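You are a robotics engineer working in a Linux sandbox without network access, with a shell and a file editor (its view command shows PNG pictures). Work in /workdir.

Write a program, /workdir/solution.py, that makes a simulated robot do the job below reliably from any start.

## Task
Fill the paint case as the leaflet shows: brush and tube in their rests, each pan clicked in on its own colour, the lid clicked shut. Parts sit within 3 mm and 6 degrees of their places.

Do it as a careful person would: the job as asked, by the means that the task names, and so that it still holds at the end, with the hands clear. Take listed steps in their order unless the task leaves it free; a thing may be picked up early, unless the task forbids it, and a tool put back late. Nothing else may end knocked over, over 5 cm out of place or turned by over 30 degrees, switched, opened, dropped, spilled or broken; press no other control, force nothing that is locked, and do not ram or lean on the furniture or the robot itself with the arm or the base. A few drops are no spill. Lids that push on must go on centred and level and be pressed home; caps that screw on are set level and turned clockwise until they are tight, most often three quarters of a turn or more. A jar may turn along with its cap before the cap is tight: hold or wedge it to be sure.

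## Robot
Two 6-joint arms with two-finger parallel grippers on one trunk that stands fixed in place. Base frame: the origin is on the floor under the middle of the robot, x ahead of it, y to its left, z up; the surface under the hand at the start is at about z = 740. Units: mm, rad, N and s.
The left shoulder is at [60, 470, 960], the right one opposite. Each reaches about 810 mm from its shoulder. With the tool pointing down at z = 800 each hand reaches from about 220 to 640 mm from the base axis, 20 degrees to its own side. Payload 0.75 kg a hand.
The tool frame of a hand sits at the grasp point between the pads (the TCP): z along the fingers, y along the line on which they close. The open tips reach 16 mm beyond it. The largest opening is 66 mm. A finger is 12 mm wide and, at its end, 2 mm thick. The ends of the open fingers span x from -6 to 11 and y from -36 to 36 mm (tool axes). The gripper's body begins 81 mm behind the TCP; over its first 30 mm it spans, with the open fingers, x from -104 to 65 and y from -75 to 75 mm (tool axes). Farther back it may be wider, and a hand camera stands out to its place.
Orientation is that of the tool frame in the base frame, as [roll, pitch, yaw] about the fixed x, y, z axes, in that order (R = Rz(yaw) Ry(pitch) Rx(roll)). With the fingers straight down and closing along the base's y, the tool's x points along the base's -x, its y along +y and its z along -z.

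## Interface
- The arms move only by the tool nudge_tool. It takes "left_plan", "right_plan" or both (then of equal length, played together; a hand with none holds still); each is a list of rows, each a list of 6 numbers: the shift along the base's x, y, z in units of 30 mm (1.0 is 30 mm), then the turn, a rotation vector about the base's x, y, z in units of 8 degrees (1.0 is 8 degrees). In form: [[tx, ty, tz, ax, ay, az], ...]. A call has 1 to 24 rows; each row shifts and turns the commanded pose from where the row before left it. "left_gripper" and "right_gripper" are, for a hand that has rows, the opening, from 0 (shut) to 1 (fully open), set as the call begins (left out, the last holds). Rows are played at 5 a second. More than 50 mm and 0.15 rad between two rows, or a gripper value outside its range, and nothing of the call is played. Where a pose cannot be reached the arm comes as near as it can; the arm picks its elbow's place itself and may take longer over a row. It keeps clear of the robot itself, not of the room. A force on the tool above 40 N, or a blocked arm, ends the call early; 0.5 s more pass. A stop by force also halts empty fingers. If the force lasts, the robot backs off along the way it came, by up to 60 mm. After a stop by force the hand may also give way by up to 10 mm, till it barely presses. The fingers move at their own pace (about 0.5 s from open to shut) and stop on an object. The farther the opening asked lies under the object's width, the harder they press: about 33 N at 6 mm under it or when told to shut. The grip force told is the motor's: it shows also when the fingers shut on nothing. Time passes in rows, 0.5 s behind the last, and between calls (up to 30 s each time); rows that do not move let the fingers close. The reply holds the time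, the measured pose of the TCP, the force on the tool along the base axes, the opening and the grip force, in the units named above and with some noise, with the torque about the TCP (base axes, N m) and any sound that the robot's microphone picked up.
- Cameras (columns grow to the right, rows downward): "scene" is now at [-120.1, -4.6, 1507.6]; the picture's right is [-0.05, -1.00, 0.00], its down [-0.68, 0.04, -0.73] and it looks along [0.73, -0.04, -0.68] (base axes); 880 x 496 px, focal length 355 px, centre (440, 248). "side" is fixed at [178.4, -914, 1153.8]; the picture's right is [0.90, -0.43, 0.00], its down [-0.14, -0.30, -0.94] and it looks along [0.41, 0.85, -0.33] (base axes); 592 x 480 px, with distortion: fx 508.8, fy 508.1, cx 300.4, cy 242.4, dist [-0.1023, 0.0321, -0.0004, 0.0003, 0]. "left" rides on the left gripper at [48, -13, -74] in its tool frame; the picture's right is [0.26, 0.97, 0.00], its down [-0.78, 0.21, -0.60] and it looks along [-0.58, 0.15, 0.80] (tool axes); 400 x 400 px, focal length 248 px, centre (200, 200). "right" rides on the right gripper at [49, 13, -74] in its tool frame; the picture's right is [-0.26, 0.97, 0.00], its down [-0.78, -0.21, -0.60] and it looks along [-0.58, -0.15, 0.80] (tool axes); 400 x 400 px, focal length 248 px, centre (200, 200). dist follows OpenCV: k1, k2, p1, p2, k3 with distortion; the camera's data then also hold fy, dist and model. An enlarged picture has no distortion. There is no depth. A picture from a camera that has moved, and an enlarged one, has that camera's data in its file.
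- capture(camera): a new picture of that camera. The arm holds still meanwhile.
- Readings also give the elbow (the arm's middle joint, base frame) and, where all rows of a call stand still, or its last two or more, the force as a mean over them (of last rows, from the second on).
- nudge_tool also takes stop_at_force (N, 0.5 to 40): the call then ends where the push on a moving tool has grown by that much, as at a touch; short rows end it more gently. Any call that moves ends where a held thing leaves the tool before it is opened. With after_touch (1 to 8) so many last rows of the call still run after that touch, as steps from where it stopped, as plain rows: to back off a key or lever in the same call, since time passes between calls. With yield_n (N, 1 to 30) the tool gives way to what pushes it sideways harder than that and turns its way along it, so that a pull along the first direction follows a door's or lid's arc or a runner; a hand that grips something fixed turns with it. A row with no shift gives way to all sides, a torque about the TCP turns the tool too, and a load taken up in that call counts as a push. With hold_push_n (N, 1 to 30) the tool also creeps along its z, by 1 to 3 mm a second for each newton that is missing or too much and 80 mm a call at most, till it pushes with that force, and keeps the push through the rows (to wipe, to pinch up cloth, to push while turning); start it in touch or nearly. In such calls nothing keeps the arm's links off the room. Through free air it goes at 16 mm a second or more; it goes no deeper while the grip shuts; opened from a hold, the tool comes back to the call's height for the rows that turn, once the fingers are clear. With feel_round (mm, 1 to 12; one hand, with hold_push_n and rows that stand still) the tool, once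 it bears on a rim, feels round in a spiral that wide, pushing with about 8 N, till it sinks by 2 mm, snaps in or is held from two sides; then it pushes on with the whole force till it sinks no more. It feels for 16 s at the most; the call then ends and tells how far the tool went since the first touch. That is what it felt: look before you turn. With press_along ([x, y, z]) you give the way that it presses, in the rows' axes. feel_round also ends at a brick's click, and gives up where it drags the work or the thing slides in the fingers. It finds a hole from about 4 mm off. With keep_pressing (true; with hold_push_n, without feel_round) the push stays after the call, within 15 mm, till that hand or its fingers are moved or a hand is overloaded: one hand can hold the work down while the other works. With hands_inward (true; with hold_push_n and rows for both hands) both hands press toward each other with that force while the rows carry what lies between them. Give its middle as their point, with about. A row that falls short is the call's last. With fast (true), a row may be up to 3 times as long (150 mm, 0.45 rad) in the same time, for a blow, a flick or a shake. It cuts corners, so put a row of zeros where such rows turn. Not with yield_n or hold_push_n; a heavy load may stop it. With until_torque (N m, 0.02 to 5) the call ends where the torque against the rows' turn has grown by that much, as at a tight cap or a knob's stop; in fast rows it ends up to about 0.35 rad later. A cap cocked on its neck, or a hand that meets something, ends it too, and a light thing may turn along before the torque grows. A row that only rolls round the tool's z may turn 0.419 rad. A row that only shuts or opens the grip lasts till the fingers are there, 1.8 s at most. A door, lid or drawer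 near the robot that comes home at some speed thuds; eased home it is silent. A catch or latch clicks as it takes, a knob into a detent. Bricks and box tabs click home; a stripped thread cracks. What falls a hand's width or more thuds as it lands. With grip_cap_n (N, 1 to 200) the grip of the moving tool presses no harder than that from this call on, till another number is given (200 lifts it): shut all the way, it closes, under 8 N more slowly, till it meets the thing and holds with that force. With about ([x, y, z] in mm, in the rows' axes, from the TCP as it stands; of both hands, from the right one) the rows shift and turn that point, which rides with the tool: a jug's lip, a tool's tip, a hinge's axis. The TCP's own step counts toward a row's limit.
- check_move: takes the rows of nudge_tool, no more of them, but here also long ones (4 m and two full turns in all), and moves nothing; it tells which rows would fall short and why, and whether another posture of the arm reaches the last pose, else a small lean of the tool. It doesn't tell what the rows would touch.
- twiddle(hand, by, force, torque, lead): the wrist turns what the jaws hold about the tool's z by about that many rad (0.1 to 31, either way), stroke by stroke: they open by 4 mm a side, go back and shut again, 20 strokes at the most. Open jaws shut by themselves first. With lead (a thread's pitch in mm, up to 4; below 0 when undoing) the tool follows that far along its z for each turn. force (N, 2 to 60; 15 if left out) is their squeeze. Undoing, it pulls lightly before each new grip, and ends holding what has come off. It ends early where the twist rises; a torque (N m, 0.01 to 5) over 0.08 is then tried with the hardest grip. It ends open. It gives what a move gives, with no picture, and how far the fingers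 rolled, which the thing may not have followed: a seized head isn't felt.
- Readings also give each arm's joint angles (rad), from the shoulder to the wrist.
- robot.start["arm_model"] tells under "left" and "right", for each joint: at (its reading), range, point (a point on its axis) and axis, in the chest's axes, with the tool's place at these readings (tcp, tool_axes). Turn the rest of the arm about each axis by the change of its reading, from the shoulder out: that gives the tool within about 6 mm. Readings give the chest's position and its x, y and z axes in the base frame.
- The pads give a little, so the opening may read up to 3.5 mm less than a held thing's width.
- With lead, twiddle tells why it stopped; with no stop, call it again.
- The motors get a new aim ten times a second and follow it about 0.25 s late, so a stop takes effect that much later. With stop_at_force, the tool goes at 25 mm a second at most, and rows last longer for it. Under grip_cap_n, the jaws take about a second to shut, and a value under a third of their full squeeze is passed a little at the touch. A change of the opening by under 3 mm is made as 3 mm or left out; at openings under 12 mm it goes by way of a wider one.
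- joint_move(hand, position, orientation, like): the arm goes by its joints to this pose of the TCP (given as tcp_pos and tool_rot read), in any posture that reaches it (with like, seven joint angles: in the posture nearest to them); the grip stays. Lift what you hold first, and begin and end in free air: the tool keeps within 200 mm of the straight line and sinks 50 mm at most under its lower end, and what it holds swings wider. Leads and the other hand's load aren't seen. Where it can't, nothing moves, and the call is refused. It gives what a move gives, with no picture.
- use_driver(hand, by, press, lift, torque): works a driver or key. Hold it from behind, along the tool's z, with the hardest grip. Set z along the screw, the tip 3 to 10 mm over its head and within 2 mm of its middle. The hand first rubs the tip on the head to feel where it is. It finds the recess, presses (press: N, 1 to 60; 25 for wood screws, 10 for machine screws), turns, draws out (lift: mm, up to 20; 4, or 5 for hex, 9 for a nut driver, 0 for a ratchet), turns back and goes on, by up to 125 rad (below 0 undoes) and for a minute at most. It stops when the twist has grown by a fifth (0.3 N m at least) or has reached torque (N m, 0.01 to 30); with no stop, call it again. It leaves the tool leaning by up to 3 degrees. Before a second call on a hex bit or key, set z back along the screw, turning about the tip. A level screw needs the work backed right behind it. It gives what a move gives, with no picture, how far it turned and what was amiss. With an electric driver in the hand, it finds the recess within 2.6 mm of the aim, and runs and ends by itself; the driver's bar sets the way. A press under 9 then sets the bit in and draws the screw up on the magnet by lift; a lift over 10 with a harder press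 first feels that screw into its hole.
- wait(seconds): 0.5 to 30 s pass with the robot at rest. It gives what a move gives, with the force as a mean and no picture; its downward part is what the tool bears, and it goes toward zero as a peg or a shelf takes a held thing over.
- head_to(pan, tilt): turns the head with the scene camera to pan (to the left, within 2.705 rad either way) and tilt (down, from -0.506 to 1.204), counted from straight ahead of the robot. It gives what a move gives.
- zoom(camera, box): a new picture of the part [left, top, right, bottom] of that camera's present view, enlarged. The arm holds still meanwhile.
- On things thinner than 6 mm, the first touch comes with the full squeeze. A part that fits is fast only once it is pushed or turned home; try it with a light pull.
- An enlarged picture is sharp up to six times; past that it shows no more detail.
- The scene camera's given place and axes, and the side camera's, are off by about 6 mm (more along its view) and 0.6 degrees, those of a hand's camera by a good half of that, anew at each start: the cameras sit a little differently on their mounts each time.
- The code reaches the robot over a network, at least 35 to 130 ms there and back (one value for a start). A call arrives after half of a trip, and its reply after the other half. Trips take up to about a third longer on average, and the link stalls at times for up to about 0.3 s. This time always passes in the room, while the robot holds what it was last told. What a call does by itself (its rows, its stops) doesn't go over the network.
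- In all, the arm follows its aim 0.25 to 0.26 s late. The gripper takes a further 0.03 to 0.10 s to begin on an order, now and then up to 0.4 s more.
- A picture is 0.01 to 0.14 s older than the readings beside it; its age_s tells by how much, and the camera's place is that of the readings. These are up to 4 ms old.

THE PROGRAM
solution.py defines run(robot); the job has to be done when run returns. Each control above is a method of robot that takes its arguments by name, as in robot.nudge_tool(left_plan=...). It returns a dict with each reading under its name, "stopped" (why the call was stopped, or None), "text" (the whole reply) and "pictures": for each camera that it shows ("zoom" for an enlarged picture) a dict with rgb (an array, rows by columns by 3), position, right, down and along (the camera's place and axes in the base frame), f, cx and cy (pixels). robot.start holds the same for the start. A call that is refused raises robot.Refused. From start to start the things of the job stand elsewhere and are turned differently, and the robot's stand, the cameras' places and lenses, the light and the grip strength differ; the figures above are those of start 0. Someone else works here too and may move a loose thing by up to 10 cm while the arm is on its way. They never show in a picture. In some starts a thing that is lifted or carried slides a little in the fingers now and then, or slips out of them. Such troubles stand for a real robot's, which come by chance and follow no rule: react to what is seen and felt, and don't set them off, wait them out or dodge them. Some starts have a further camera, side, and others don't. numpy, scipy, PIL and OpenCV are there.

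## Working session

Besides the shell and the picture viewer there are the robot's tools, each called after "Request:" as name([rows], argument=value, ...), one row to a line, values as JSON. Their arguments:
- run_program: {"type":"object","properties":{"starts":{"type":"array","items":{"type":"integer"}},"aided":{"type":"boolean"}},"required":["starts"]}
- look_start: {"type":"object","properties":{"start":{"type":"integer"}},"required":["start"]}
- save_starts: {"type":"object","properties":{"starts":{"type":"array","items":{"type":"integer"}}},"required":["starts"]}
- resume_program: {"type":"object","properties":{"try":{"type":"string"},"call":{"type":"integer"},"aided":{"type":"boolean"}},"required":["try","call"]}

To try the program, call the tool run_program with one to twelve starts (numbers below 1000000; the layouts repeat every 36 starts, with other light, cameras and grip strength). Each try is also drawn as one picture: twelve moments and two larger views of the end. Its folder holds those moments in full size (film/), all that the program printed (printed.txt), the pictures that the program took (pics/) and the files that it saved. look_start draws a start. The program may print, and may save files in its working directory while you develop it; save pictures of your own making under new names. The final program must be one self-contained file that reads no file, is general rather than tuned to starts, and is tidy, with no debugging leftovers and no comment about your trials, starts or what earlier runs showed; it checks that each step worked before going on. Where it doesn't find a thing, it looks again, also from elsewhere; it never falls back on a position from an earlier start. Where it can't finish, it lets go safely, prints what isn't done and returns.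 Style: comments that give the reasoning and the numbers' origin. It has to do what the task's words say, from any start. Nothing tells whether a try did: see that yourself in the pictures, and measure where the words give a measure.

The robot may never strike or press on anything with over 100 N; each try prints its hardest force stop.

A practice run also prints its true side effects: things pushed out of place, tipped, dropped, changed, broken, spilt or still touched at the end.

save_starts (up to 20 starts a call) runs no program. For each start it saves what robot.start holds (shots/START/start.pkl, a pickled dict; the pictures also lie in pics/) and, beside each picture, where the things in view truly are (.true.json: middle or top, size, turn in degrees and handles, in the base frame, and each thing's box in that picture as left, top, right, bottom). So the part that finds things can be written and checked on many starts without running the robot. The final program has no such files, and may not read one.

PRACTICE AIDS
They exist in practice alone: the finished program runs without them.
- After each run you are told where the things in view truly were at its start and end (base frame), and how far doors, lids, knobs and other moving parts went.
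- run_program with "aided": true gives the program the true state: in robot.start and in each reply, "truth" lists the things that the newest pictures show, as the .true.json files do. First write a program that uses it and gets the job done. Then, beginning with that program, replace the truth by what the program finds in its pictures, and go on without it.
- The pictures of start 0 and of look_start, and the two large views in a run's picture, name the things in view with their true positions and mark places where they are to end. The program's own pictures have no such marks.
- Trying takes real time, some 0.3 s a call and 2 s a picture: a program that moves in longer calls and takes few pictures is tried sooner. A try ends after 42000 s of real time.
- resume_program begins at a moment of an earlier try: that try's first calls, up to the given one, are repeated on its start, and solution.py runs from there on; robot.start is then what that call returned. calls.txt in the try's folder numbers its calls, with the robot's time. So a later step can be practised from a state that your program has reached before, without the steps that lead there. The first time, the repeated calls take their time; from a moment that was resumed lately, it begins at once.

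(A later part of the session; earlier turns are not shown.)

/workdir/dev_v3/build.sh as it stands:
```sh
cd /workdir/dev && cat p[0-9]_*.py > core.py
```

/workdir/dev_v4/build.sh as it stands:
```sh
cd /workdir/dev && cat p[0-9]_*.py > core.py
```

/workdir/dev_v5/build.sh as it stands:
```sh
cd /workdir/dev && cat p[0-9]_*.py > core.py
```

```bash
cd /workdir/dev; cat p3_eye.py; cat p4_plan.py
```

```text
# ---------------------------------------------------------------- the hand cameras

class Eye:
    """The camera on one hand. Its pose comes from the corrected joints and the measured mount."""

    def __init__(self, arm):
        self.arm = arm
        self.told = inverse(arm.forward(arm.q)) @ camera_pose(arm.robot.start["pictures"][arm.side])
        self.mount = inverse(TIP) @ self.told
        self.fingers = None

    def view(self, picture, scene):
        """A picture as a view, in the colours of the scene camera's view of the same table."""
        self.arm.q = self.arm.backward(camera_pose(picture) @ inverse(self.told))
        view = View(picture["rgb"], picture["f"], (picture["cx"], picture["cy"]), self.arm.hand @ self.mount)
        pixels = np.mgrid[4:400:8, 4:110:8].reshape(2, -1).T
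        spots = view.on_level(pixels, TABLE)[None]
        ratios = (view.at(pixels[None]) * scene.white / (scene.at(scene.project(spots)) + 1))[0]
        ratios = ratios[~np.isnan(ratios[:, 0]) & on_table(spots[0])]
        if len(ratios) > 50:
            view.white = np.median(ratios, axis=0)
        return view

    def look(self, scene):
        """A new view without the fingers, which hide much of it and are as dark as the black pan."""
        view = self.view(self.arm.robot.capture(camera=self.arm.side)["pictures"][self.arm.side], scene)
        for side in 1, -1:
            view.hide(apply(self.arm.hand, finger(self.arm.width - 1, side, (-0.5, 75))))
        return view

    def find_fingers(self):
        """The camera sits some millimetres off its told place: the open fingers' outline says how.

        The fingers are dark and stand still, so the brighter of two pictures shows them best.
        """
        if self.arm.width < FULL_OPENING - 1:
            self.arm.grip(FULL_OPENING)
        first, second = (reply["pictures"][self.arm.side]
                         for reply in (self.arm.robot.start, self.arm.robot.capture(camera=self.arm.side)))
        self.mount = inverse(TIP) @ self.told
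        view = View(np.maximum(first["rgb"], second["rgb"]), first["f"], (first["cx"], first["cy"]), self.mount)
        view.rgb = np.repeat(view.rgb.max(2, keepdims=True), 3, axis=2)
        view.white = np.full(3, 200.0)
        fingers = Thing("fingers", [(finger(FULL_OPENING, side, (0, 25)), "black") for side in (1, -1)])
        # First the shift that has the most light just outside the outline and the least just inside it.
        points, normals, _ = view.outline(fingers, np.eye(4))
        shifts = box(*[range(-12, 13)] * 3)
        pixels = view.project(points + shifts[:, None])
        contrast = np.nansum(view.at(pixels + 2 * normals) - view.at(pixels - 2 * normals), axis=(1, 2))
        best = view.fit(fingers, frame(shifts[contrast.argmax()]), (3, 3, 5, 0.005, 0.005, 0.005), np.eye(4), 2)
        self.fingers = best._replace(pose=inverse(self.mount) @ best.pose)
        self.mount = inverse(self.fingers.pose)


def on_table(points):
    """The part of the table between the robot's plate and the leaflet, where the job's things can be."""
    return (points[..., 0] > 220) & (points[..., 0] < 725) & (abs(points[..., 1]) < 600)


def weighed(covariance, miss):
    return np.linalg.solve(np.linalg.cholesky(covariance), miss)


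def calibrate(eyes, sightings, places):
    """Find the joints' errors and the cameras' mounts from sightings of the case.

    A sighting is (eye, joint angles, index of the case's place, the case as the camera saw it).
    places are (x, y, yaw) by the scene camera. Returns the places as fitted, and the worst miss.
    """
    # What the readings' steps of 1.5 mrad and the arm's flexing add to a sighting's own doubt.
    floor = np.diag(np.square([0.4, 0.4, 0.4, 0.002, 0.002, 0.002]))
    first = 12 * len(eyes)

    def misses(x):
        rows = [((x[first:].reshape(-1, 3) - places) / (12, 12, 0.02)).ravel()]
        for eye, (errors, slip) in zip(eyes, x[:first].reshape(-1, 2, 6)):
            eye.arm.errors, eye.mount = errors, inverse(eye.fingers.pose @ offset(slip))
            rows += [errors / (0.02, 0.02, 0.02, 0.05, 0.03, 0.04), weighed(eye.fingers.covariance, slip)]
        for eye, q, index, seen in sightings:
            x_, y_, yaw = x[first:].reshape(-1, 3)[index]
            expected = inverse(eye.arm.hand_at(q) @ eye.mount) @ flat(x_, y_, CASE_FLOOR, yaw)
            rows.append(weighed(seen.covariance + floor, difference(seen.pose, expected)))
        return np.concatenate(rows)

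    x = least_squares(misses, np.r_[np.zeros(first), np.ravel(places)], x_scale="jac").x
    worst = abs(misses(x)[-6 * len(sightings):]).max()
    return [flat(x_, y_, CASE_FLOOR, yaw) for x_, y_, yaw in x[first:].reshape(-1, 3)], worst


# ---------------------------------------------------------------- planning

class Ground:
    """The height of everything on the table, on a grid of 1 mm."""

    CORNER, SIZE = np.array([100, -700]), np.array([750, 1400])
    RADII = (1, 2, 3, 4, 6)

    def __init__(self, things, taken=None):
        """`taken` is the thing to be gripped, whose own parts are no obstacle."""
        # The robot's plate with a margin, and the space that the leaflet leans into.
        solids = [(box((100, 195), (-700, 700), (850,)), FILLED), (box((775, 850), (-230, 230), (1000,)), FILLED)]
        for thing in things:
            parts = [] if thing is taken else [(corners, FILLED) for corners, _ in thing.parts]
            if thing.pose is not None:
                solids += [(apply(thing.pose, corners), wall) for corners, wall in [*thing.solids, *parts]]
        self.heights = np.full(self.SIZE, TABLE, np.float32)
        for corners, wall in sorted(solids, key=lambda solid: solid[0][:, 2].max()):
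            hull = cv2.convexHull(np.column_stack(self.cells(corners)[::-1]))
            cv2.drawContours(self.heights, [hull], 0, corners[:, 2].max(), wall)
        self.grown = [cv2.dilate(self.heights, cv2.getStructuringElement(cv2.MORPH_ELLIPSE, (2 * r + 1,) * 2))
                      for r in self.RADII]
        # How far the bare table reaches round each place; below zero within a thing.
        self.free = np.subtract(*(cv2.distanceTransform(cells.astype(np.uint8), cv2.DIST_L2, 5)
                                  for cells in (self.heights == TABLE, self.heights > TABLE)))

    def cells(self, points):
        cells = np.clip(np.rint(points[..., :2] - self.CORNER), 0, self.SIZE - 1).astype(np.int32)
        return cells[..., 0], cells[..., 1]

    def clearance(self, points):
        """About how far the nearest of these points is from anything, downward or sideways."""
        cells, z = self.cells(points), points[:, 2]
        beside = [max(r, (z - grown[cells]).min()) for r, grown in zip(self.RADII, self.grown)]
        return min((z - self.heights[cells]).min(), *beside)

    def highest(self, start, goal, width):
        """The top of the things in a lane between two poses. None of them stands over 50 mm high."""
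        lane = np.zeros(self.SIZE, np.uint8)
        cv2.line(lane, *(np.ravel(self.cells(pose[:3, 3]))[::-1].tolist() for pose in (start, goal)), 1, width)
        return self.heights[(lane > 0) & (self.heights < TABLE + 100)].max()


def hand_points(*openings):
    """Points on the fingers, on the camera's front, on the gripper's body and on the wrist."""
    fingers = np.vstack([finger(opening, side, (0, 2, 4, 7, 10, 14, 19, 25, 35, 50, 70))
                         for opening in openings for side in (1, -1)])
    return np.vstack([*np.linspace(fingers, fingers[np.arange(len(fingers)) ^ 2], 4, endpoint=False)[:3],
                      box((61,), (-25, 0, 25), (-80,)), box(np.linspace(-107, 61, 9), np.linspace(-75, 75, 9), (-98,)),
                      box((-45, 45), (-45, 45), (-150, -217))])


def strain(arm, hand, ground, points, spare=0.02):
    """How awkward a hand pose is: 0 is upright and free, infinite is out of reach or in collision.

    spare is the room (rad) that the joints need beyond the pose.
    """
    q = arm.joints_for(hand)
    room = arm.room(q) - spare
    if not room > 0:
        return np.inf
    gap = ground.clearance(apply(hand, points))
    if gap < 0.3:
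        return np.inf
    lean = np.arccos(np.clip(-hand[2, 2], -1, 1))
    # The straighter the elbow, the more it magnifies the scatter of the commands: twice at 0.5 rad.
    straight = max(0, 0.9 - (q[2] - arm.crank))
    return ((max(0, 0.1 - room) / 0.06) ** 2 + max(0, 4 - gap) ** 2 + (lean / 0.4) ** 2
            + (straight / 0.35) ** 2 + 0.5 * q[3] ** 2 + 0.15 * q[5] ** 2)


# Pressing with 30 N takes a command 0.06 rad beyond the shoulder's pose.
PRESS_ROOM = 0.07
# How much wider than a thing the fingers open to let it go.
LOOSE = 7
# Ways for the fingers to come down round a thing, as (strain, how much wider they are, how far to
# one side, how far their sloping backs may brush past something). Near a rim, one finger has to
# slip down 1 mm from the thing.
ENTRIES = [(0, 11, 0, 0)] + [(8 + 4 * brush, 7, side, brush) for brush in (0, 2, 5) for side in (2.5, -2.5)]
# How far a thing is swept aside where a finger has no room beside it.
NUDGE = 10

# Taking a piece with a grasp (a hand pose in its frame), at a hand pose and an opening, to a target.
# nudge is the level direction in which it has to be swept first, if any.
Move = namedtuple("Move", "strain arm grasp hand opening target nudge", defaults=[None] * 5)


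def ranked(arm, piece, pose, grasp, ground, opening, spare):
    """The ways to hold a piece at a pose with a grasp, best first, as (strain, hand pose)."""
    # Nothing but the piece may come between the fingers.
    between = box((-4.8, 0, 4.8), np.linspace(-opening / 2, opening / 2, 9), (0,))
    points = np.vstack([hand_points(opening, min(opening, piece.width)), between])
    hands = [pose @ same @ grasp for same in piece.turns]
    ways = [(strain(arm, hand, ground, points, spare), hand) for hand in hands]
    return sorted((way for way in ways if way[0] < np.inf), key=lambda way: way[0])


def plan_transfer(arm, piece, start, target, ground):
    """The best move with a grasp that serves both where the piece lies and at the target."""
    best = Move(np.inf, arm)
    puts = [(extra + put, grasp) for extra, grasp in piece.grasps
            for put, _ in ranked(arm, piece, target, grasp, ground, piece.width + LOOSE, PRESS_ROOM)[:1]]
    for extra, wider, side, brush in ENTRIES:
        for put, grasp in puts:
            if extra + put < best.strain:
                for take, hand in ranked(arm, piece, start, grasp @ frame((0, side, 0)), ground,
                                         piece.width + wider - 2 * brush, 0.02)[:1]:
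                    if extra + put + take < best.strain:
                        best = Move(extra + put + take, arm, grasp, hand, piece.width + wider, target)
    return best


def stopovers(arm, piece, ground):
    """Poses of the piece at the freest place on the bare table in front of an arm."""
    spots = box(range(290, 400, 10), np.sign(arm.shoulder[1]) * np.arange(150, 400, 10), (TABLE + piece.depth,))
    free = np.minimum(ground.free[ground.cells(spots)], piece.length / 2 + 75)
    return [flat(*spots[free.argmax()], yaw) for yaw in rad(np.arange(0, 360, 30)) if free.max() > piece.length / 2]


ON_RIM, OTHER_FACE = frame((0, 0, 7.75), about_y(np.pi / 2)), frame(axes=about_x(np.pi))


def righting_moves(arm, piece, ground):
    """Moves that lay a pan flat on the bare table, or stand it on its rim there to be laid on its other face."""
    stops = stopovers(arm, piece, ground)
    for stop in stops[:1]:
        move = plan_transfer(arm, piece, piece.pose, stop, ground)
        yield move._replace(strain=move.strain + 1000 * piece.capsized)
    for stop in stops:
        move = plan_transfer(arm, piece, piece.pose, stop @ ON_RIM, ground)
        if move.grasp is not None:
            onward = plan_transfer(arm, piece, stop @ ON_RIM @ OTHER_FACE, stop, ground)
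            yield move._replace(strain=move.strain + onward.strain)


def plan_move(arms, piece, seat, ground):
    """The best move to the seat.

    Where the piece is hemmed in, it is nudged aside first. Where no grasp suits both ends, it is laid
    down on the way. A pan that has fallen badly is set right first.
    """
    moves = [plan_transfer(arm, piece, piece.pose, seat, ground) for arm in arms]
    if piece.capsized or not piece.long and piece.pose[2, 2] < np.cos(rad(35)):
        moves = [move for arm in arms for move in righting_moves(arm, piece, ground)]
    elif min(move.strain for move in moves) > 20:
        arm = nearest(arms, piece.pose)
        for angle in rad((90, 270) if piece.long else range(0, 360, 45)):
            way = about_z(yaw_of(piece.pose) + angle)[:, 0]
            move = plan_transfer(arm, piece, frame(NUDGE * way) @ piece.pose, seat, ground)
            moves.append(move._replace(strain=move.strain + 18, nudge=way))
        for stop in stopovers(arm, piece, ground):
            move = plan_transfer(arm, piece, piece.pose, stop, ground)
            if move.grasp is not None:
                onward = plan_transfer(arm, piece, stop, seat, ground)
                moves.append(move._replace(strain=move.strain + onward.strain + 5))
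    if all(move.strain == np.inf for move in moves):
        raise Trouble(f"there is no way to take the {piece.name}")
    return min(moves, key=lambda move: move.strain)


def nearest(arms, pose):
    return min(arms, key=lambda arm: norm(arm.shoulder - pose[:3, 3]))


def awkwardness(places, loads):
    """How badly each of these poses of the case suits the loads, which are (arm, piece).

    Upright fingers reach 600 mm from the shoulder; pans may go in leaning, the others hardly.
    Nearer than x = 300 the leaning wrist comes close to the robot's plate.
    """
    total = np.zeros(len(places))
    for arm, piece in loads:
        spots = (places @ piece.seat)[:, :2, 3]
        beyond = norm(spots - arm.shoulder[:2], axis=1) - 600
        total += np.maximum(0, beyond / 40 if piece.name in WELLS else (beyond + 45) / 25) ** 2
        total += np.maximum(0, (300 - spots[:, 0]) / 15) ** 2
    return total


def plan_slide(arms, case, trays, pieces):
    """Where to drag the case next: (arm, grip in the case's frame, goal), or None if it stands well."""
    loose = [piece for piece in pieces if piece.pose is not None and not piece.seated]
    loads = [(nearest(arms, piece.pose), piece) for piece in loose]
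    x, y, a = np.mgrid[280:600:12, -150:151:12, -90:91:10].reshape(3, -1)
    here = np.r_[case.pose[:2, 3], yaw_of(case.pose)]
    steps = np.c_[x, y, here[2] + rad(a)] - here
    effort = norm(steps * (1, 1, 100), axis=1) / 300
    gains = awkwardness(case.pose[None], loads) - effort - awkwardness(flats(x, y, 0, here[2] + rad(a)), loads)
    # The edge of the case keeps 14 mm from everything, or what it has now.
    corners = FOOTPRINT[[0, 1, 3, 2, 0]]
    edge = np.vstack([np.linspace(p, q, 20) for p, q in zip(corners, corners[1:])])
    floor, ground = Ground(trays + loose), Ground(trays + pieces + [case])
    needed = min(floor.free[floor.cells(apply(case.pose, edge))].min() - 1, 14)
    points = hand_points(14)
    grips = [(arm, pinch((plate, 0, 6), lean, 4, side), abs(plate) / 50 + (plate != 44.5))
             for arm in arms for plate in PLATES for lean in LEANS for side in (np.pi / 2, -np.pi / 2)]
    grips = [(strain(arm, case.pose @ grip, ground, points) + extra, arm, grip) for arm, grip, extra in grips]
    grips = sorted((grip for grip in grips if grip[0] < np.inf), key=lambda grip: grip[0])[:12]
    for index in np.argsort(-gains)[:(gains > 1.5).sum()]:
        x, y, yaw = (here + np.linspace(0, 1, 25)[:, None] * steps[index]).T
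        way = flats(x, y, case.pose[2, 3], yaw)
        if floor.free[floor.cells((way[:, :3, :3] @ edge.T + way[:, :3, 3:]).transpose(0, 2, 1))].min() < needed:
            continue
        for _, arm, grip in grips:
            if all(strain(arm, pose @ grip, floor, points) < 12 for pose in way[::-4]):
                path = np.array([arm.joints_for(pose @ grip) for pose in way])
                if abs(np.diff(path, axis=0)).max() < 0.5:
                    return arm, grip, way[-1]
    return None
```

```bash
cd /workdir/dev; cat p5_job.py
```

```text
# ---------------------------------------------------------------- the job

# How far the six numbers of a pose may be off (mm, rad), for a thing that:
LEVEL = (10, 10, 0.1, 0.001, 0.001, 0.2)  # lies at a known height under the scene camera
LYING = (8, 8, 1.5, 0.004, 0.004, 0.05)  # has only been seen by the scene camera
KNOWN = (4, 4, 0.8, 0.004, 0.004, 0.03)  # has been seen or put there by a hand
ENDWISE = (0.7, 4, 1.5, 0.004, 0.004, 0.02)  # has just been measured along its length
FALLEN = (8, 8, 6, 0.15, 0.15, 0.1)  # may lie on top of something
TUMBLED = (8, 8, 8, 0.6, 0.6, 0.1)  # may lean on something at any angle
HELD = (1.2, 0.4, 0.8, 0.005, 0.005, 0.005)  # is between the fingers
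SLID = (4, 0.4, 3, 0.005, 0.005, 0.005)  # has slid between them

# The job is given up after so many setbacks in a row, or after three moves for each of its pieces.
PATIENCE, MOVES = 8, 45


class Job:
    def __init__(self, robot):
        self.robot = robot
        self.arms = [Arm(robot, side) for side in ("left", "right")]
        self.eyes = {arm: Eye(arm) for arm in self.arms}
        self.pieces = all_pieces()
        self.case = Case(self.pieces)
        self.trays = []
        self.scene, self.boxes, self.scene_error = None, None, np.eye(4)
        self.sightings, self.places = [], []
        self.moves, self.setbacks = 0, 0

    def things(self):
        return self.trays + self.pieces + [self.case]

    def seat_of(self, piece):
        return self.case.pose @ piece.seat

    def use(self, arm):
        """One arm works at a time, the other waits out of its way."""
        for other in self.arms:
            if other is not arm:
                other.park()

    def look(self, arm):
        return self.eyes[arm].look(self.scene)

    # -- finding things

    def outside(self, points):
        return on_table(points) & ~self.case.covers(points)

    def in_case(self, piece):
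        return piece.pose is not None and self.case.covers(piece.pose[:3, 3])

    def survey(self):
        """Look at the whole table, in two enlarged halves, and find the case and all that is loose."""
        self.use(None)
        if self.boxes is None:
            self.robot.head_to(pan=0, tilt=0.8)
            view = mosaic([self.robot.capture(camera="scene")["pictures"]["scene"]])
            bottom, top = view.project(np.array([(215, 0, TABLE), (790, 0, TABLE + 40)]))[:, 1]
            width = (bottom - top) * 880 / 496
            self.boxes = [[int(left), int(top), int(left + width), int(bottom)]
                          for left in (view.centre[0] - width + 4, view.centre[0] - 4)]
        self.scene = scene = mosaic([self.robot.zoom(camera="scene", box=box)["pictures"]["zoom"]
                                     for box in self.boxes])
        scene.pose = self.scene_error @ scene.pose
        spots = np.stack(np.mgrid[240:700:10, -450:450:10, TABLE:TABLE + 1], -1)[:, :, 0]
        scene.white = np.nanmedian(scene.at(scene.project(spots)), axis=(0, 1))
        self.trays = scene.trays()
        self.place_case((scene.spot(self.case, on_table, LEVEL) or self.hunt(self.case, [on_table])).pose)
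        for piece in self.left():
            if piece.missed or not self.in_case(piece):
                seen = scene.spot(piece, self.outside, LEVEL)
                piece.pose = seen and seen.pose

    def hunt(self, thing, regions):
        """Look for a thing with the hands' cameras, over the case first and then all over the table."""
        spots = [] if self.case.pose is None else [self.case.pose @ flat(x, 0, 0) for x in (-60, 60)]
        spots += [flat(x, y, TABLE) for y in (300, 0, -300) for x in (570, 350)]
        views = []
        for spot in spots:
            arm = nearest(self.arms, spot)
            self.use(arm)
            arm.swing(self.viewpoint(arm, spot, 170), FULL_OPENING)
            views.append(self.look(arm))
            seen = views[-1].spot(thing, regions[0], LYING)
            if seen and seen.share > 0.75 and seen.count > 25:
                return seen
        for region in regions:
            found = [seen for seen in (view.spot(thing, region, LYING) for view in views) if seen]
            if found:
                return max(found, key=lambda seen: seen.share * min(seen.count, 50))
        raise Trouble(f"the {thing.name} is not to be seen")

    def viewpoint(self, arm, pose, distance, lean=5, spin=0, aside=0):
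        """A hand pose that shows a place above the fingers; it leans more where reach is short."""
        for more in range(0, 60, 3):
            axes = leaning(arm.bearing(pose[:3, 3]) + rad(aside), rad(lean + more), rad(spin))
            hand = frame(pose[:3, 3], axes) @ frame((0.2 * distance - 25, 0, -distance - more))
            if arm.room(arm.joints_for(hand)) > 0.07 and hand[2, 3] > TABLE + 60:
                return hand
        raise Trouble("a place is too far away to look at")

    def broadside(self, arm, pose):
        """A view from above that has a long piece across the picture, with both its ends in sight."""
        spin = wrap(2 * (arm.bearing(pose[:3, 3]) - yaw_of(pose)) + np.pi) / 2
        arm.swing(self.viewpoint(arm, pose, 90, spin=np.degrees(spin)), FULL_OPENING)
        return self.look(arm)

    def calibrate(self):
        """Both hands look at the case from several sides, which shows their joints' errors."""
        by_scene = inverse(self.scene_error) @ self.case.pose
        sightings, places = list(self.sightings), self.places + [(*by_scene[:2, 3], yaw_of(by_scene))]
        for arm in self.arms:
            self.use(arm)
            for way in (200, 5, 0, 0), (150, 25, 60, 15), (170, 15, -60, -15):
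                arm.swing(self.viewpoint(arm, self.case.pose, *way), FULL_OPENING)
                view = self.look(arm)
                seen = view.spot(self.case, lambda points: norm(points - self.case.pose[:3, 3], axis=1) < 190,
                                 (30, 30, 15, 0.1, 0.1, 0.1), reach=8)
                if seen and seen.share > 0.6 and seen.count > 60:
                    sightings.append((self.eyes[arm], arm.q, len(places) - 1,
                                      seen._replace(pose=inverse(view.pose) @ seen.pose)))
                    self.place_case(calibrate(list(self.eyes.values()), sightings, places)[0][-1])
        # Good views agree within twice their doubt; where that fails again and again, less has to do.
        if (len(sightings) < len(self.sightings) + 5
                or calibrate(list(self.eyes.values()), sightings, places)[1] > 2 + self.setbacks / 2):
            self.sightings, self.places = [], []
            raise Trouble("the hands' views of the case do not agree")
        self.sightings, self.places = sightings, places
        self.shift_loose(self.case.pose @ inverse(self.scene_error @ by_scene), self.case.pose, np.inf)
        self.scene_error = self.case.pose @ inverse(by_scene)

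    def shift_loose(self, change, middle, radius):
        """Where the scene camera is wrong about one thing, it is as wrong about its neighbours."""
        for thing in self.trays + self.left():
            if thing.pose is not None and not self.in_case(thing) and norm((thing.pose - middle)[:3, 3]) < radius:
                thing.pose = change @ thing.pose

    def place_case(self, pose):
        """What lies in the case moves with it."""
        for piece in self.pieces:
            if piece.seated:
                piece.pose = pose @ piece.seat
            elif self.in_case(piece):
                piece.pose = pose @ inverse(self.case.pose) @ piece.pose
        self.case.pose = pose

    def track_case(self, view):
        """Measure the case anew, unless the picture shows less than half a dot's worth of it."""
        seen = view.locate(self.case, flat(*self.case.pose[:2, 3], CASE_FLOOR, yaw_of(self.case.pose)), KNOWN)
        if seen.shown >= 30:
            if seen.share < 0.5:
                raise Trouble("the case is not where it was")
            self.place_case(seen.pose)

    def above_floor(self, pose):
        floors = [thing.pose[2, 3] for thing in self.trays + [self.case] if thing.covers(pose[:3, 3])]
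        return pose[2, 3] - max(floors + [TABLE])

    def sight(self, view, piece, expected, doubt, upset, share):
        """A piece's pose, or None if less than this share of its outline shows.

        The freer fit is believed only if it explains much more of the outline.
        """
        seen = view.locate(piece, expected, doubt)
        if seen.share < 0.65:
            freer = view.locate(piece, expected, upset)
            if freer.share > seen.share + 0.2 and self.above_floor(freer.pose) > piece.depth - 3:
                seen = freer
        return seen.pose if seen.share > share and seen.count >= 25 else None

    def observe(self, view, piece, doubt):
        """Measure where a piece lies, and bring its surroundings into line with that."""
        pose = self.sight(view, piece, piece.pose, doubt, FALLEN if piece.long else TUMBLED, 0.4)
        piece.missed = piece.missed + 1 if pose is None else 0
        if pose is None:
            raise Trouble(f"the {piece.name} is not where it was")
        shift = (pose - piece.pose)[:3, 3] * (1, 1, 0)
        if self.in_case(piece):
            view.hide(apply(pose, piece.body))
            self.track_case(view)
        elif norm(shift) < 10:
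            self.shift_loose(frame(shift), pose, 300)
        # An outline's size tells its distance poorly. A level piece has its middle at most 10 mm over the floor,
        # unless it is on top of another one; a pan is moved there along the line of sight.
        height = self.above_floor(pose)
        likely = np.clip(height, piece.depth, 10 if height < 16 and pose[2, 2] > 0.99 else None)
        way = np.array([0, 0, 1]) if piece.long else (pose - view.pose)[:3, 3]
        piece.pose = frame((likely - height) * way / way[2]) @ pose

    # -- the case

    def bring_case(self):
        """Drag the case by one of its plates to where both arms reach all its wells. Returns whether it did."""
        for drags in range(3):
            plan = plan_slide(self.arms, self.case, self.trays, self.pieces)
            if plan is None:
                return drags > 0
            arm, grip, goal = plan
            self.use(arm)
            arm.swing(backed(self.case.pose @ grip, 50), FULL_OPENING)
            self.track_case(self.look(arm))
            self.approach(arm, self.case.pose @ grip, 14)
            arm.grip(0)
            if not 0.8 < arm.width < 6:
                raise Trouble("the fingers missed the case's plate")
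            start, angle = self.case.pose, difference(self.case.pose, goal)[5]
            shift = goal[:3, 3] - start[:3, 3]
            arm.follow([arm.joints_for(frame(t * shift) @ start @ flat(0, 0, 1, t * angle) @ grip)
                        for t in eased(int(max(norm(shift) / 10, abs(angle) / 0.05)) + 4)])
            self.place_case(goal)
            self.let_go(arm, 14)
            self.track_case(self.look(arm))
        return True

    # -- handling

    def approach(self, arm, hand, opening):
        """Come in along the fingers, with a stop short of the thing to take out the last error."""
        arm.go(backed(hand, 16), opening=opening)
        arm.settle(backed(hand, 16), 1.5)
        arm.go(hand)
        miss = arm.settle(hand, 1.3)
        if miss[2] > 3 or norm(miss) > 5:
            raise Trouble("something is in the fingers' way")

    def let_go(self, arm, opening):
        arm.held = None
        arm.grip(min(opening, FULL_OPENING))
        arm.go(backed(arm.hand, 50))

    def plan(self, arms, piece):
        return plan_move(arms, piece, self.seat_of(piece), Ground(self.things(), piece))

    def reach_for(self, piece):
        """Bring a hand over the piece and look at it from near. Returns the move that suits it."""
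        move = self.plan(self.arms, piece)
        arm = move.arm
        self.use(arm)
        if piece.long:
            self.observe(self.broadside(arm, piece.pose), piece, LYING)
            move = self.plan([arm], piece)
        arm.swing(backed(move.hand, 50), piece.width + 30)
        if piece.long and self.in_case(piece):
            # Its place in the case is known now, and the case shows better from here than the piece.
            self.track_case(self.look(arm))
        else:
            self.observe(self.look(arm), piece, ENDWISE if piece.long else LYING)
        move = self.plan([arm], piece)
        if norm(difference(arm.hand, move.hand)[3:]) > 0.3:
            arm.swing(backed(move.hand, 50))
        return move

    def nudge(self, piece, move):
        """Sweep the shut fingertips over the rim, so that they take the piece along by its top."""
        arm, way = move.arm, move.nudge
        top = raised(piece.pose, piece.body[:, 2].max() - 2.5)[:3, 3]
        start, end = (frame(top + (far - piece.width / 2) * way, move.hand[:3, :3]) for far in (-6, NUDGE + 1))
        self.approach(arm, start, 0)
        arm.go(end, raised(end, 30))
        piece.pose = frame(NUDGE * way) @ piece.pose

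    def pick(self, piece, move):
        arm = move.arm
        self.approach(arm, move.hand, move.opening)
        # The thin tube and the brush get a light grip.
        arm.grip(0, 200 if piece.clicks else 14)
        arm.piece = piece
        arm.held = frame(apply(inverse(arm.hand), move.hand[:3, 3]) * (1, 0, 1)) @ inverse(move.grasp)
        if not arm.holds():
            raise Trouble(f"the fingers missed the {piece.name}")

    def carry(self, arm, target):
        """Take the piece over a target, low, so that it doesn't fall far if it slips.

        Returns the target in that turn, of those that leave the piece the same, which suits the arm best.
        """
        piece, here = arm.piece, arm.hand @ arm.held
        ground = Ground(self.things(), piece)
        height = max(ground.highest(here, target, piece.length + 30), CASE_FLOOR + 14) + 12 + piece.depth
        up = raised(arm.hand, height - here[2, 3])
        # With the grasp as it came out, the fingers may have to brush something on their way down.
        for lift in 0, 12:
            for _, hand in ranked(arm, piece, raised(target, lift), inverse(arm.held), ground,
                                  piece.width + LOOSE, 0.03):
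                for long_way in False, True:
                    path = arm.line(up, raised(hand, height - lift - target[2, 3]), long_way)
                    if arm.room(path) > -0.02:
                        arm.follow(np.vstack([arm.line(arm.hand, up), path]))
                        if not arm.holds():
                            raise Trouble(f"the {piece.name} has slipped out")
                        return raised(hand @ arm.held, -lift)
        raise Trouble(f"there is no way to carry the {piece.name}")

    def set_down(self, arm, target):
        piece = arm.piece
        arm.go(raised(self.carry(arm, target) @ inverse(arm.held), 1))
        piece.pose, piece.level = target, target[2, 3]
        if target[2, 2] < 0.5:
            piece.pose, piece.capsized = target @ OTHER_FACE, False
        self.let_go(arm, piece.width + LOOSE)

    def aim(self, arm):
        """Bring the piece over its seat, where one picture shows both. Returns the hand pose that seats it."""
        piece, seat = arm.piece, self.seat_of(arm.piece)
        same = inverse(seat) @ self.carry(arm, seat)
        view = self.look(arm)
        if piece.name in WELLS:
            # The dot under the pan has its colour, and would pass for a part of it.
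            view.hide(apply(seat, drum(12, -7)))
        # A long piece is seen end on here, which tells less than the look before the grip did.
        if not piece.long:
            pose = self.sight(view, piece, arm.hand @ arm.held, HELD, SLID, 0.6)
            if pose is not None:
                arm.held = inverse(arm.hand) @ pose
        view.hide(apply(arm.hand @ arm.held, piece.body))
        self.track_case(view)
        return self.seat_of(piece) @ same @ inverse(arm.held)

    def lower(self, arm, hand):
        """Set the piece lightly into its seat. Returns whether it went in.

        Before its click a piece waits up to 2 mm over its seat; on the rim it is 4.5 mm over it.
        """
        arm.go(raised(hand, 9))
        arm.settle(raised(hand, 9), 0.9)
        if arm.piece.long:
            # Little guides a long piece, and a press would draw it aside: it is let go just over its place.
            over = raised(hand, 0.5 + arm.piece.clicks)
            arm.go(over)
            return arm.settle(over, 0.9)[2] < 3
        arm.go(raised(hand, 2))
        for force in 3, 7:
            arm.press(hand, force)
        height = arm.hand[2, 3] - hand[2, 3]
        arm.follow([arm.q])
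        return height < 3.3 or arm.piece.seated

    def inspect(self, arm, piece):
        """How far a piece lies from its seat, as a share of the 3 mm and 6 degrees that are allowed."""
        self.observe(self.broadside(arm, piece.pose) if piece.long else self.look(arm), piece, KNOWN)
        miss = difference(self.seat_of(piece), piece.pose)
        return max(norm(miss[:2]) / 3, norm(miss[4:]) / rad(6) if piece.long else 0)

    def push(self, arm, piece, axes):
        """Press a piece home with the shut fingertips; in a grip it would slide before it clicks."""
        top = raised(self.seat_of(piece), piece.body[:, 2].max())[:3, 3]
        # Leaning fingers touch with their lower corner.
        hand = frame(top, axes) @ frame((4.8 * np.tanh(axes[2, 0] / 0.1), 0, 0))
        arm.swing(raised(hand, 10), 0)
        arm.settle(raised(hand, 10), 2)
        arm.go(raised(hand, 2))
        # In small steps, so as to stop at the click. A push fit takes up to about 25 N.
        for force in range(8, 30, 3):
            on_rim = force > 23 and arm.hand[2, 3] > hand[2, 3] + 3
            if not piece.seated and not on_rim:
                # A pan that is down in its well and will not click is upside down.
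                piece.capsized = force > 23 and not piece.long
                arm.press(hand, force)
        arm.go(raised(arm.hand, 25))

    def put_in(self, piece):
        """Move a piece into the case, or to a place from which it can go there.

        A piece that ends up askew, or doesn't click, stays unseated and is picked up again.
        """
        if piece.pose is None or piece.missed > 1:
            piece.pose = self.hunt(piece, [self.outside, on_table]).pose
        move = self.reach_for(piece)
        arm = move.arm
        if move.nudge is not None:
            return self.nudge(piece, move)
        self.pick(piece, move)
        if not np.allclose(move.target, self.seat_of(piece)):
            return self.set_down(arm, move.target)
        any(self.lower(arm, self.aim(arm)) for _ in range(3))
        axes = arm.hand[:3, :3]
        piece.pose = raised(self.seat_of(piece), 1.5 * piece.clicks)
        self.let_go(arm, piece.width + LOOSE)
        if not piece.clicks:
            piece.seated = self.inspect(arm, piece) < 0.55
        elif not piece.seated and self.inspect(arm, piece) < (0.6 if piece.long else 0.9):
            self.push(arm, piece, axes)

    def empty_hands(self):
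        """Lay a loose piece back where it came from, let go of anything else, and draw back."""
        for arm in self.arms:
            try:
                if arm.holds() and not arm.piece.seated:
                    arm.go(raised(arm.hand, 20))
                    arm.jump(arm.lead(arm.q))
                    self.set_down(arm, arm.piece.pose)
                elif arm.command is not None and not arm.parked:
                    self.let_go(arm, arm.width + LOOSE)
            finally:
                arm.held = None

    # -- the whole job

    def get_ready(self):
        self.empty_hands()
        self.survey()
        if self.setbacks == PATIENCE // 2:
            self.sightings, self.places = [], []
        if not self.sightings:
            for eye in self.eyes.values():
                eye.find_fingers()
            self.calibrate()
        if self.bring_case():
            self.survey()
            self.calibrate()

    def fill(self):
        """Put the pieces in, in the leaflet's order."""
        while self.left() and self.moves < MOVES:
            self.moves += 1
            piece = self.left()[0]
            if piece.name != "lid" or self.in_case(piece) or self.sticks_in_place():
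                self.put_in(piece)
            if piece.seated:
                self.setbacks = 0

    def left(self):
        return [piece for piece in self.pieces if not piece.seated]

    def sticks_in_place(self):
        """The last chance to see whether the tube or the brush has been knocked."""
        arm = nearest(self.arms, self.case.pose)
        self.use(arm)
        for piece in self.pieces[:2]:
            piece.seated = self.inspect(arm, piece) < 0.7
        return all(piece.seated for piece in self.pieces[:2])

    def finish(self):
        self.empty_hands()
        self.use(None)

    def attempt(self, *steps):
        try:
            for step in steps:
                step()
            return True
        except (Trouble, self.robot.Refused) as trouble:
            print(f"Setback: {trouble}.")
            self.setbacks += 1
            return False

    def run(self):
        while self.setbacks < PATIENCE and not self.attempt(self.get_ready, self.fill):
            pass
        any(self.attempt(self.finish) for _ in range(3))
        left = [piece.name for piece in self.left()]
        print("Not in place: " + ", ".join(left) + "." if left else "The case is filled and shut.")


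def run(robot):
    Job(robot).run()
```

```bash
cd /workdir/dev; cat harness.py; cat t28.py; cat t55.py
```

```text
"""Dev only: logs what the job does without touching its code."""
import sys,time,pickle,traceback,os,re,builtins
sys.path.insert(0,'/workdir/dev')
import core
from core import *
np.set_printoptions(precision=1,suppress=True,linewidth=200)
NAMES={'tube':'paint tube','brush':'short brush','lid':'case lid','case':'paint case'}
LOG=open('log.txt','w'); JL=open('joints.txt','w'); S={'truth':{},'all':{},'n':0,'t':0,'k':0,'job':None,'brief':[]}
def log(*a): print(S['n'],*a,file=LOG,flush=True)
def brief(*a): S['brief'].append(' '.join(map(str,a))); log('##',*a)
def truth(name,key='truth'): return S[key].get(NAMES.get(name,name+' paint pan'))
class Spy:
    def __init__(s,r): s._r=r; s.start=r.start; s.Refused=r.Refused
    def __getattr__(s,k):
        def f(**kw):
            S['n']+=1; o=getattr(s._r,k)(**kw); S['t']=o.get('time_s',S['t'])
            if o.get('truth'): S['truth']={t['name']:t for t in o['truth']}; S['all'].update(S['truth'])
            snd=[l for l in o['text'].split('\n') if re.search('sound|click|thud|heard|short|felt|left the',l,re.I)]
            if (snd and k!='check_move') or o.get('stopped'): log('   REPLY',k,o.get('stopped'),snd)
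            if any(re.search('thud|pop',l) for l in snd): brief('SOUND',S['n'],snd)
            return o
        return f
def draw(im,V,t,pose,z,col):
    for c,_ in t.parts: cv2.polylines(im,[(cv2.convexHull(V.project(apply(pose,c)).astype(np.float32))*z*16-8).astype(np.int32)],True,col,1,cv2.LINE_AA,4)
def hook(cls,name,after=None,before=None):
    f=getattr(cls,name)
    def g(*a,**k):
        if before: before(*a,**k)
        r=f(*a,**k)
        if after: after(r,*a,**k)
        return r
    setattr(cls,name,g)
def located(r,V,t,exp,doubt,*a,**k):
    tr=truth(t.name); d=difference(exp,r.pose); kind=[n for n in 'LEVEL LYING KNOWN ENDWISE FALLEN TUMBLED HELD SLID'.split() if getattr(core,n) is doubt]
    log(' locate',t.name,*kind,f'share {r.share:.2f} n {r.count} moved',d[:3],np.degrees(d[3:]),'at',r.pose[:3,3],round(np.degrees(yaw_of(r.pose)),1),'true',tr and (tr['centre'],tr['yaw'],tr['tilt']))
    os.makedirs('ov',exist_ok=True)
    if kind[0] not in('FALLEN','SLID','TUMBLED'): pickle.dump((V.pose,V.white,V.f,V.centre,exp,tr,t.parts,S['job'].case.pose,doubt),open(f"ov/{S['n']:03d}_{t.name}.pkl",'wb')); cv2.imwrite(f"ov/{S['n']:03d}_{t.name}.png",np.nan_to_num(V.rgb,nan=0)[...,::-1].astype(np.uint8))
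    z=2 if V.rgb.shape[1]<500 else 1
    im=cv2.resize(np.nan_to_num(V.rgb,nan=128)[...,::-1].astype(np.uint8),None,fx=z,fy=z); draw(im,V,t,r.pose,z,(255,0,255)); cv2.imwrite(f"ov/{S['n']:03d}_{t.name}_{''.join(kind)}.jpg",im)
def surveyed(r,J):
    log('== survey',{t.name:None if t.pose is None else t.pose[:2,3].round().astype(int).tolist() for t in J.things() if not getattr(t,'seated',0)})
    log('   off',{t.name:round(norm(t.pose[:2,3]-truth(t.name,'all')['centre'][:2])) for t in J.things() if t.pose is not None and truth(t.name,'all') and not getattr(t,'seated',0)})
def true_miss(p):
    c,t=truth('case','all'),truth(p.name,'all')
    if c and t: return apply(inverse(flat(*c['centre'][:2],746,rad(c['yaw']))@p.seat),np.array(t['centre'],float))-(0,0,19*(p.name=='lid')),t['tilt']
def verdict(R,J):
    R.capture(camera='scene'); c=truth('case','all')
    if not c: return
    C=flat(*c['centre'][:2],746,rad(c['yaw'])); bad=[]; rods=[]
    for p in J.pieces:
        t=truth(p.name,'all'); d=apply(inverse(C@p.seat),np.array(t['centre'],float))-(0,0,19*(p.name=='lid'))
        if not p.clicks: rods.append(f"{p.name} {d} {wrap(rad(t['yaw']-c['yaw']))*57.3:.0f}")
        if norm(d[:2])>3 or abs(d[2])>(1 if p.name!='lid' else .6): bad.append(f"{p.name} {d}")
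    S['brief'].insert(0,f"VERDICT {bad or 'ok'} {rods}"); log(S['brief'][0])
def install():
    hook(View,'locate',located)
    hook(View,'spot',lambda r,V,t,*a,**k:V.rgb.shape[1]<500 and log(' spot',t.name,f"score {S.get('score',0):.2f}",r and (r.pose[:3,3],round(r.share,2),int(r.count)),(truth(t.name) or {}).get('centre')))
    hook(Arm,'settle',lambda r,A,h,w:log(' settle',A.side,f'{norm(r):.1f}',A.hand[:3,3]-h[:3,3],'F',A.force if hasattr(A,'force') else '','lean',round(np.degrees(np.arccos(-h[2,2]))),'at',h[:3,3]))
    hook(Arm,'take',lambda r,A,o:setattr(A,'force',np.array(o[A.side+'_ft_force'])))
    hook(Arm,'press',lambda r,A,h,f:log('  press',f,A.hand[:3,3]-h[:3,3],A.force,A.width))
    hook(Arm,'grip',lambda r,A,o,*a,**k:log(' grip',A.side,o,'->',A.width,'F',A.force))
    hook(core,'calibrate',lambda r,E,*a:log(' calib',round(r[1],1),[e.arm.errors*1e3 for e in E],r[0][-1][:2,3],(truth('case') or {}).get('centre')))
    hook(core,'plan_slide',lambda r,*a:log(' slide',r and (r[0].side,r[1][:3,3],r[2][:3,3],round(np.degrees(yaw_of(r[2]))))))
    hook(core,'plan_move',lambda r,*a:log(' move',r.arm.side,round(r.strain,1),r.opening,r.nudge,r.target[:3,3]))
    hook(Job,'put_in',before=lambda J,p:log('== put_in',p.name,'t',S['t']))
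    hook(Job,'lower',lambda r,J,A,h:log(' lower',A.piece.name,r,A.hand[:3,3]-h[:3,3],A.force))
    hook(Job,'inspect',lambda r,J,A,p:log(' inspect',p.name,f'{r:.2f}','miss',difference(J.seat_of(p),p.pose)[:3],'true',true_miss(p)))
    hook(Job,'push',lambda r,J,A,p,a:log(' push',p.name,p.seated))
    hook(Arm,'follow',lambda r,A,p,*a:norm(A.hand[:3,3]-A.hand_at(p[-1])[:3,3])>5 and log(' FAR',A.side,A.hand[:3,3]-A.hand_at(p[-1])[:3,3],'room',round(A.room(p[-1]),2),A.force))
    def fb(A,p,*a): S['q0']=A.q.copy(); S['hd']=np.sign(p[-1]-(p[-2] if len(p)>1 else A.q))
    hook(Arm,'follow',lambda r,A,p,*a:print(S['n'],A.side,len(p),*np.round(p[-1],4),*np.round((p[-1]-S['q0'])*1e3,1),*np.round((A.q-p[-1])*1e3,1),*S['hd'],int(A.held is not None),*np.round(A.trim*1e3,1) if hasattr(A,'trim') else [],file=JL,flush=True),fb)
    hook(Job,'survey',surveyed)
    def searched(r,V,t,al):
        S['score']=r[1]
        if V.rgb.shape[1]<500 and S.get('hunting'):
            log(' search',t.name,f'{r[1]:.2f}',r[0][:3,3]); os.makedirs('ov',exist_ok=True); pickle.dump((V.rgb.astype(np.float16),V.pose,V.white,V.f,V.centre,t.name,S['all'],S['job'].case.pose,[p.seated for p in S['job'].pieces]),open(f"ov/{S['n']:03d}.hunt",'wb'))
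    hook(View,'search',searched)
    hook(Job,'hunt',lambda r,*a:S.update(hunting=0),lambda *a:S.update(hunting=1))
    hook(Eye,'find_fingers',lambda r,E:log(' fingers',E.arm.side,difference(inverse(TIP)@E.told@E.fingers.pose,np.eye(4))[:3],round(E.fingers.share,2)))
    core.print=lambda m:(log if 'drop ' in m else brief)(S['n'],m)
def main(robot,body=None):
    install(); t0=time.time(); R=Spy(robot)
    try:
        S['job']=J=Job(R); (body or Job.run)(J); verdict(R,J)
    except Exception: log(traceback.format_exc()); brief('EXC',traceback.format_exc()[-300:])
    print(*S['brief'][:14],*([S['drops']] if 'drops' in S else []),f"calls {S['n']} sim {S['t']:.0f}s real {time.time()-t0:.0f}s",sep='\n')
def dropper(robot,p=.6):
    """Practice only: opens the fingers on the way, once a piece, to try the recovery."""
    rng=np.random.default_rng(int(abs(robot.start['left_tcp_pos'][0])*10)); done=set(); f=Arm.follow
    def follow(A,path,*a):
        if 'carry' in [sys._getframe(i).f_code.co_name for i in (1,2,3)] and A.piece.name not in done:
            done.add(A.piece.name)
            if rng.random()<p:
                u=rng.choice([rng.uniform(.1,.3),rng.uniform(.3,.8),rng.uniform(.8,1)]); k=max(2,int(len(path)*u)); f(A,path[:k]); A.grip(A.piece.width+12); A.robot.capture(camera=A.side); t=truth(A.piece.name)
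                A.grip(0); S.setdefault('drops',[]).append(A.piece.name); log('## DROP',A.piece.name,round(u,2),A.hand[:3,3],t and (t['centre'],t['tilt'])); raise Trouble('drop '+A.piece.name)
        return f(A,path,*a)
    Arm.follow=follow
import sys,time,json,glob; sys.path.insert(0,'/workdir/dev')
from core import *
import pickle
np.set_printoptions(precision=1,suppress=True,linewidth=160)
class Fake:
    def __init__(s,st): s.start=st
NAMES={'tube':'paint tube','brush':'short brush','lid':'case lid','case':'paint case'}
def world(s):
    st=pickle.load(open(f'/workdir/shots/{s}/start.pkl','rb')); tr={}
    for f in glob.glob(f'/workdir/shots/{s}/**/*.true.json',recursive=True):
        d=json.load(open(f)); d=d if isinstance(d,list) else [v for v in d.values() if isinstance(v,list)][0]
        tr.update({t['name']:t for t in d})
    arms=[Arm(Fake(st),h) for h in('left','right')]; P=all_pieces(); case=Case(P)
    for t in P+[case]:
        k=tr.get(NAMES.get(t.name,t.name+' paint pan'))
        if k: t.pose=flat(*k['centre'][:2],t.level if t.name in('lid','case') else k['centre'][2],rad(k['yaw']))
    N={p.name:p for p in P}; trays=[]
    if N['brush'].pose is not None: trays.append(Thing('tray',[],solids=TRAY_SOLIDS+TRAY_RESTS,pose=N['brush'].pose@flat(0,0,-10,np.pi/2)@flat(-105,-47.5,0)))
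    p=st['pictures']['scene']; V=View(p['rgb'],p['f'],(p['cx'],p['cy']),camera_pose(p)); g=np.stack(np.meshgrid(np.arange(240,700,10),np.arange(-450,450,10),[740]),-1)[:,:,0]
    g=V.at(V.project(g)).reshape(-1,3); V.white=np.nanmedian(g[g.max(1)>100],axis=0)
    if N['grey'].pose is not None and N['blue'].pose is not None:
        a,b=N['grey'].pose[:3,3],N['blue'].pose[:3,3]; trays.append(Thing('tray',[],solids=TRAY_SOLIDS,pose=flat(*(a+b)[:2]/2,744,np.arctan2(*(a-b)[1::-1]))@flat(0,-91,0)))
    return arms,P,case,trays
if __name__=='__main__':
  ims=[]
  for s in map(int,sys.argv[1:]):
    arms,P,case,trays=world(s); miss=[p.name for p in P if p.pose is None]; P=[p for p in P if p.pose is not None]
    loads=[(arms[p.name in('blue','orange','brown','grey','lid')],p) for p in P]; t0=time.time(); out=[f"{awkwardness(case.pose[None],loads)[0]:.0f}"]; c0=case.pose
    for k in range(4):
        r=plan_slide(arms,case,trays,P)
        if r is None: break
        arm,grip,goal=r; out.append(f"{arm.side[0]}{grip[0,3]:.0f}/{np.degrees(np.arccos(-grip[2,2])):.0f}>({goal[0,3]:.0f},{goal[1,3]:.0f},{np.degrees(yaw_of(goal)):.0f},d{np.degrees(wrap(yaw_of(goal)-yaw_of(case.pose))):.0f})={awkwardness(goal[None],loads)[0]:.1f}"); case.pose=goal
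    t1=time.time(); o=[]
    im=np.clip((Ground(P+trays+[case]).heights-735)*8,0,255).astype(np.uint8); cv2.drawContours(im,[cv2.convexHull((apply(c0,FOOTPRINT)[:,1::-1]-[-700,100]).astype(np.int32))],0,255,2); ims.append(cv2.resize(im[700:50:-1,1300:100:-1],None,fx=.25,fy=.25,interpolation=cv2.INTER_AREA))
    for arm,p in loads:
        try: m=plan_move(arms,p,case.pose@p.seat,Ground(P+trays+[case],p))
        except Trouble: o.append(p.name+' NONE'); continue
        stop=not np.allclose(m.target,case.pose@p.seat)
        if m.strain>9 or stop: o.append(f"{p.name} {m.strain:.0f}/{np.degrees(np.arccos(-m.hand[2,2])):.0f}"+" STOP"*stop+f" open {m.opening} nudge {m.nudge}")
        p.pose=case.pose@p.seat
    print(s,*out,miss or '',f'{t1-t0:.1f}s {time.time()-t1:.1f}s',*o,flush=True)
  while len(ims)%6: ims.append(ims[0]*0)
  cv2.imwrite('/workdir/pics/a.png',np.vstack([np.hstack(ims[i:i+6]) for i in range(0,len(ims),6)]))
from t28 import *
rng=np.random.default_rng(0)
for s in map(int,sys.argv[1:]):
    arms,P,case,trays=world(s); P=[p for p in P if p.pose is not None]
    for k in range(4):
        r=plan_slide(arms,case,trays,P)
        if r is None: break
        case.pose=r[2]
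    i=rng.integers(2,len(P)-1); p=P[i]
    for o in P[:i]: o.pose=case.pose@o.seat
    for mode in 'cap','stand','lean':
        seat=case.pose@p.seat; p.capsized=mode=='cap'; p.pose=seat if mode=='cap' else seat@flat(0,0,8,rng.uniform(0,6))@frame(axes=about_y(rad(90 if mode=='stand' else 55))); out=[]
        for k in range(5):
            t0=time.time()
            try: m=plan_move(arms,p,seat,Ground(P+trays+[case],p))
            except Trouble: out.append('NONE'); break
            put=m.target@m.grasp
            out.append(f"{m.arm.side[0]} {m.strain:.0f} take {np.degrees(np.arccos(-m.hand[2,2])):.0f} ->{m.target[:3,3].round()} {time.time()-t0:.0f}s;")
            if np.allclose(m.target,seat): break
            p.pose=m.target
            if m.target[2,2]<.5: p.pose,p.capsized=m.target@OTHER_FACE,False
        print(s,p.name,mode,*out,flush=True)
```

```bash
cd /workdir/dev; sh build.sh; ls ../shots | tr '\n' ' '; echo; timeout 500 python t28.py 0 3 7 12 16 21 24 28 31 35
```

```text
0 1 10 11 12 13 14 15 16 17 18 19 2 20 21 22 23 24 25 26 27 28 29 3 30 31 32 33 34 35 4 5 6 7 8 9 
0 237 r44/20>(364,6,-130,d-80)=4.4  0.2s 4.1s
3 144 r44/0>(388,-6,167,d10)=9.6  0.2s 4.2s
7 46 l44/0>(388,6,-143,d30)=2.8  0.2s 3.9s
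12 251 r-4/8>(340,18,-74,d-80)=8.4 r44/0>(328,30,-84,d-10)=6.0  0.3s 4.5s
16 115 l-73/20>(376,-6,40,d30)=5.9 l44/8>(340,6,80,d40)=3.0  0.3s 15.5s tube 29/15 open 25 nudge [0. 1. 0.]
21 120 r44/20>(388,-6,-144,d-90)=4.0  0.2s 3.9s
24 133 l44/25>(340,18,94,d10)=2.0  0.2s 4.1s
28 225 r-73/15>(340,30,85,d60)=3.3  0.2s 4.1s tube 17/32 open 25 nudge None
31 154 r-4/15>(376,-30,0,d0)=19.9 r44/8>(328,6,-80,d-80)=10.5  0.3s 3.9s
35 160 r-73/8>(340,-18,85,d20)=6.1  0.2s 4.1s
```

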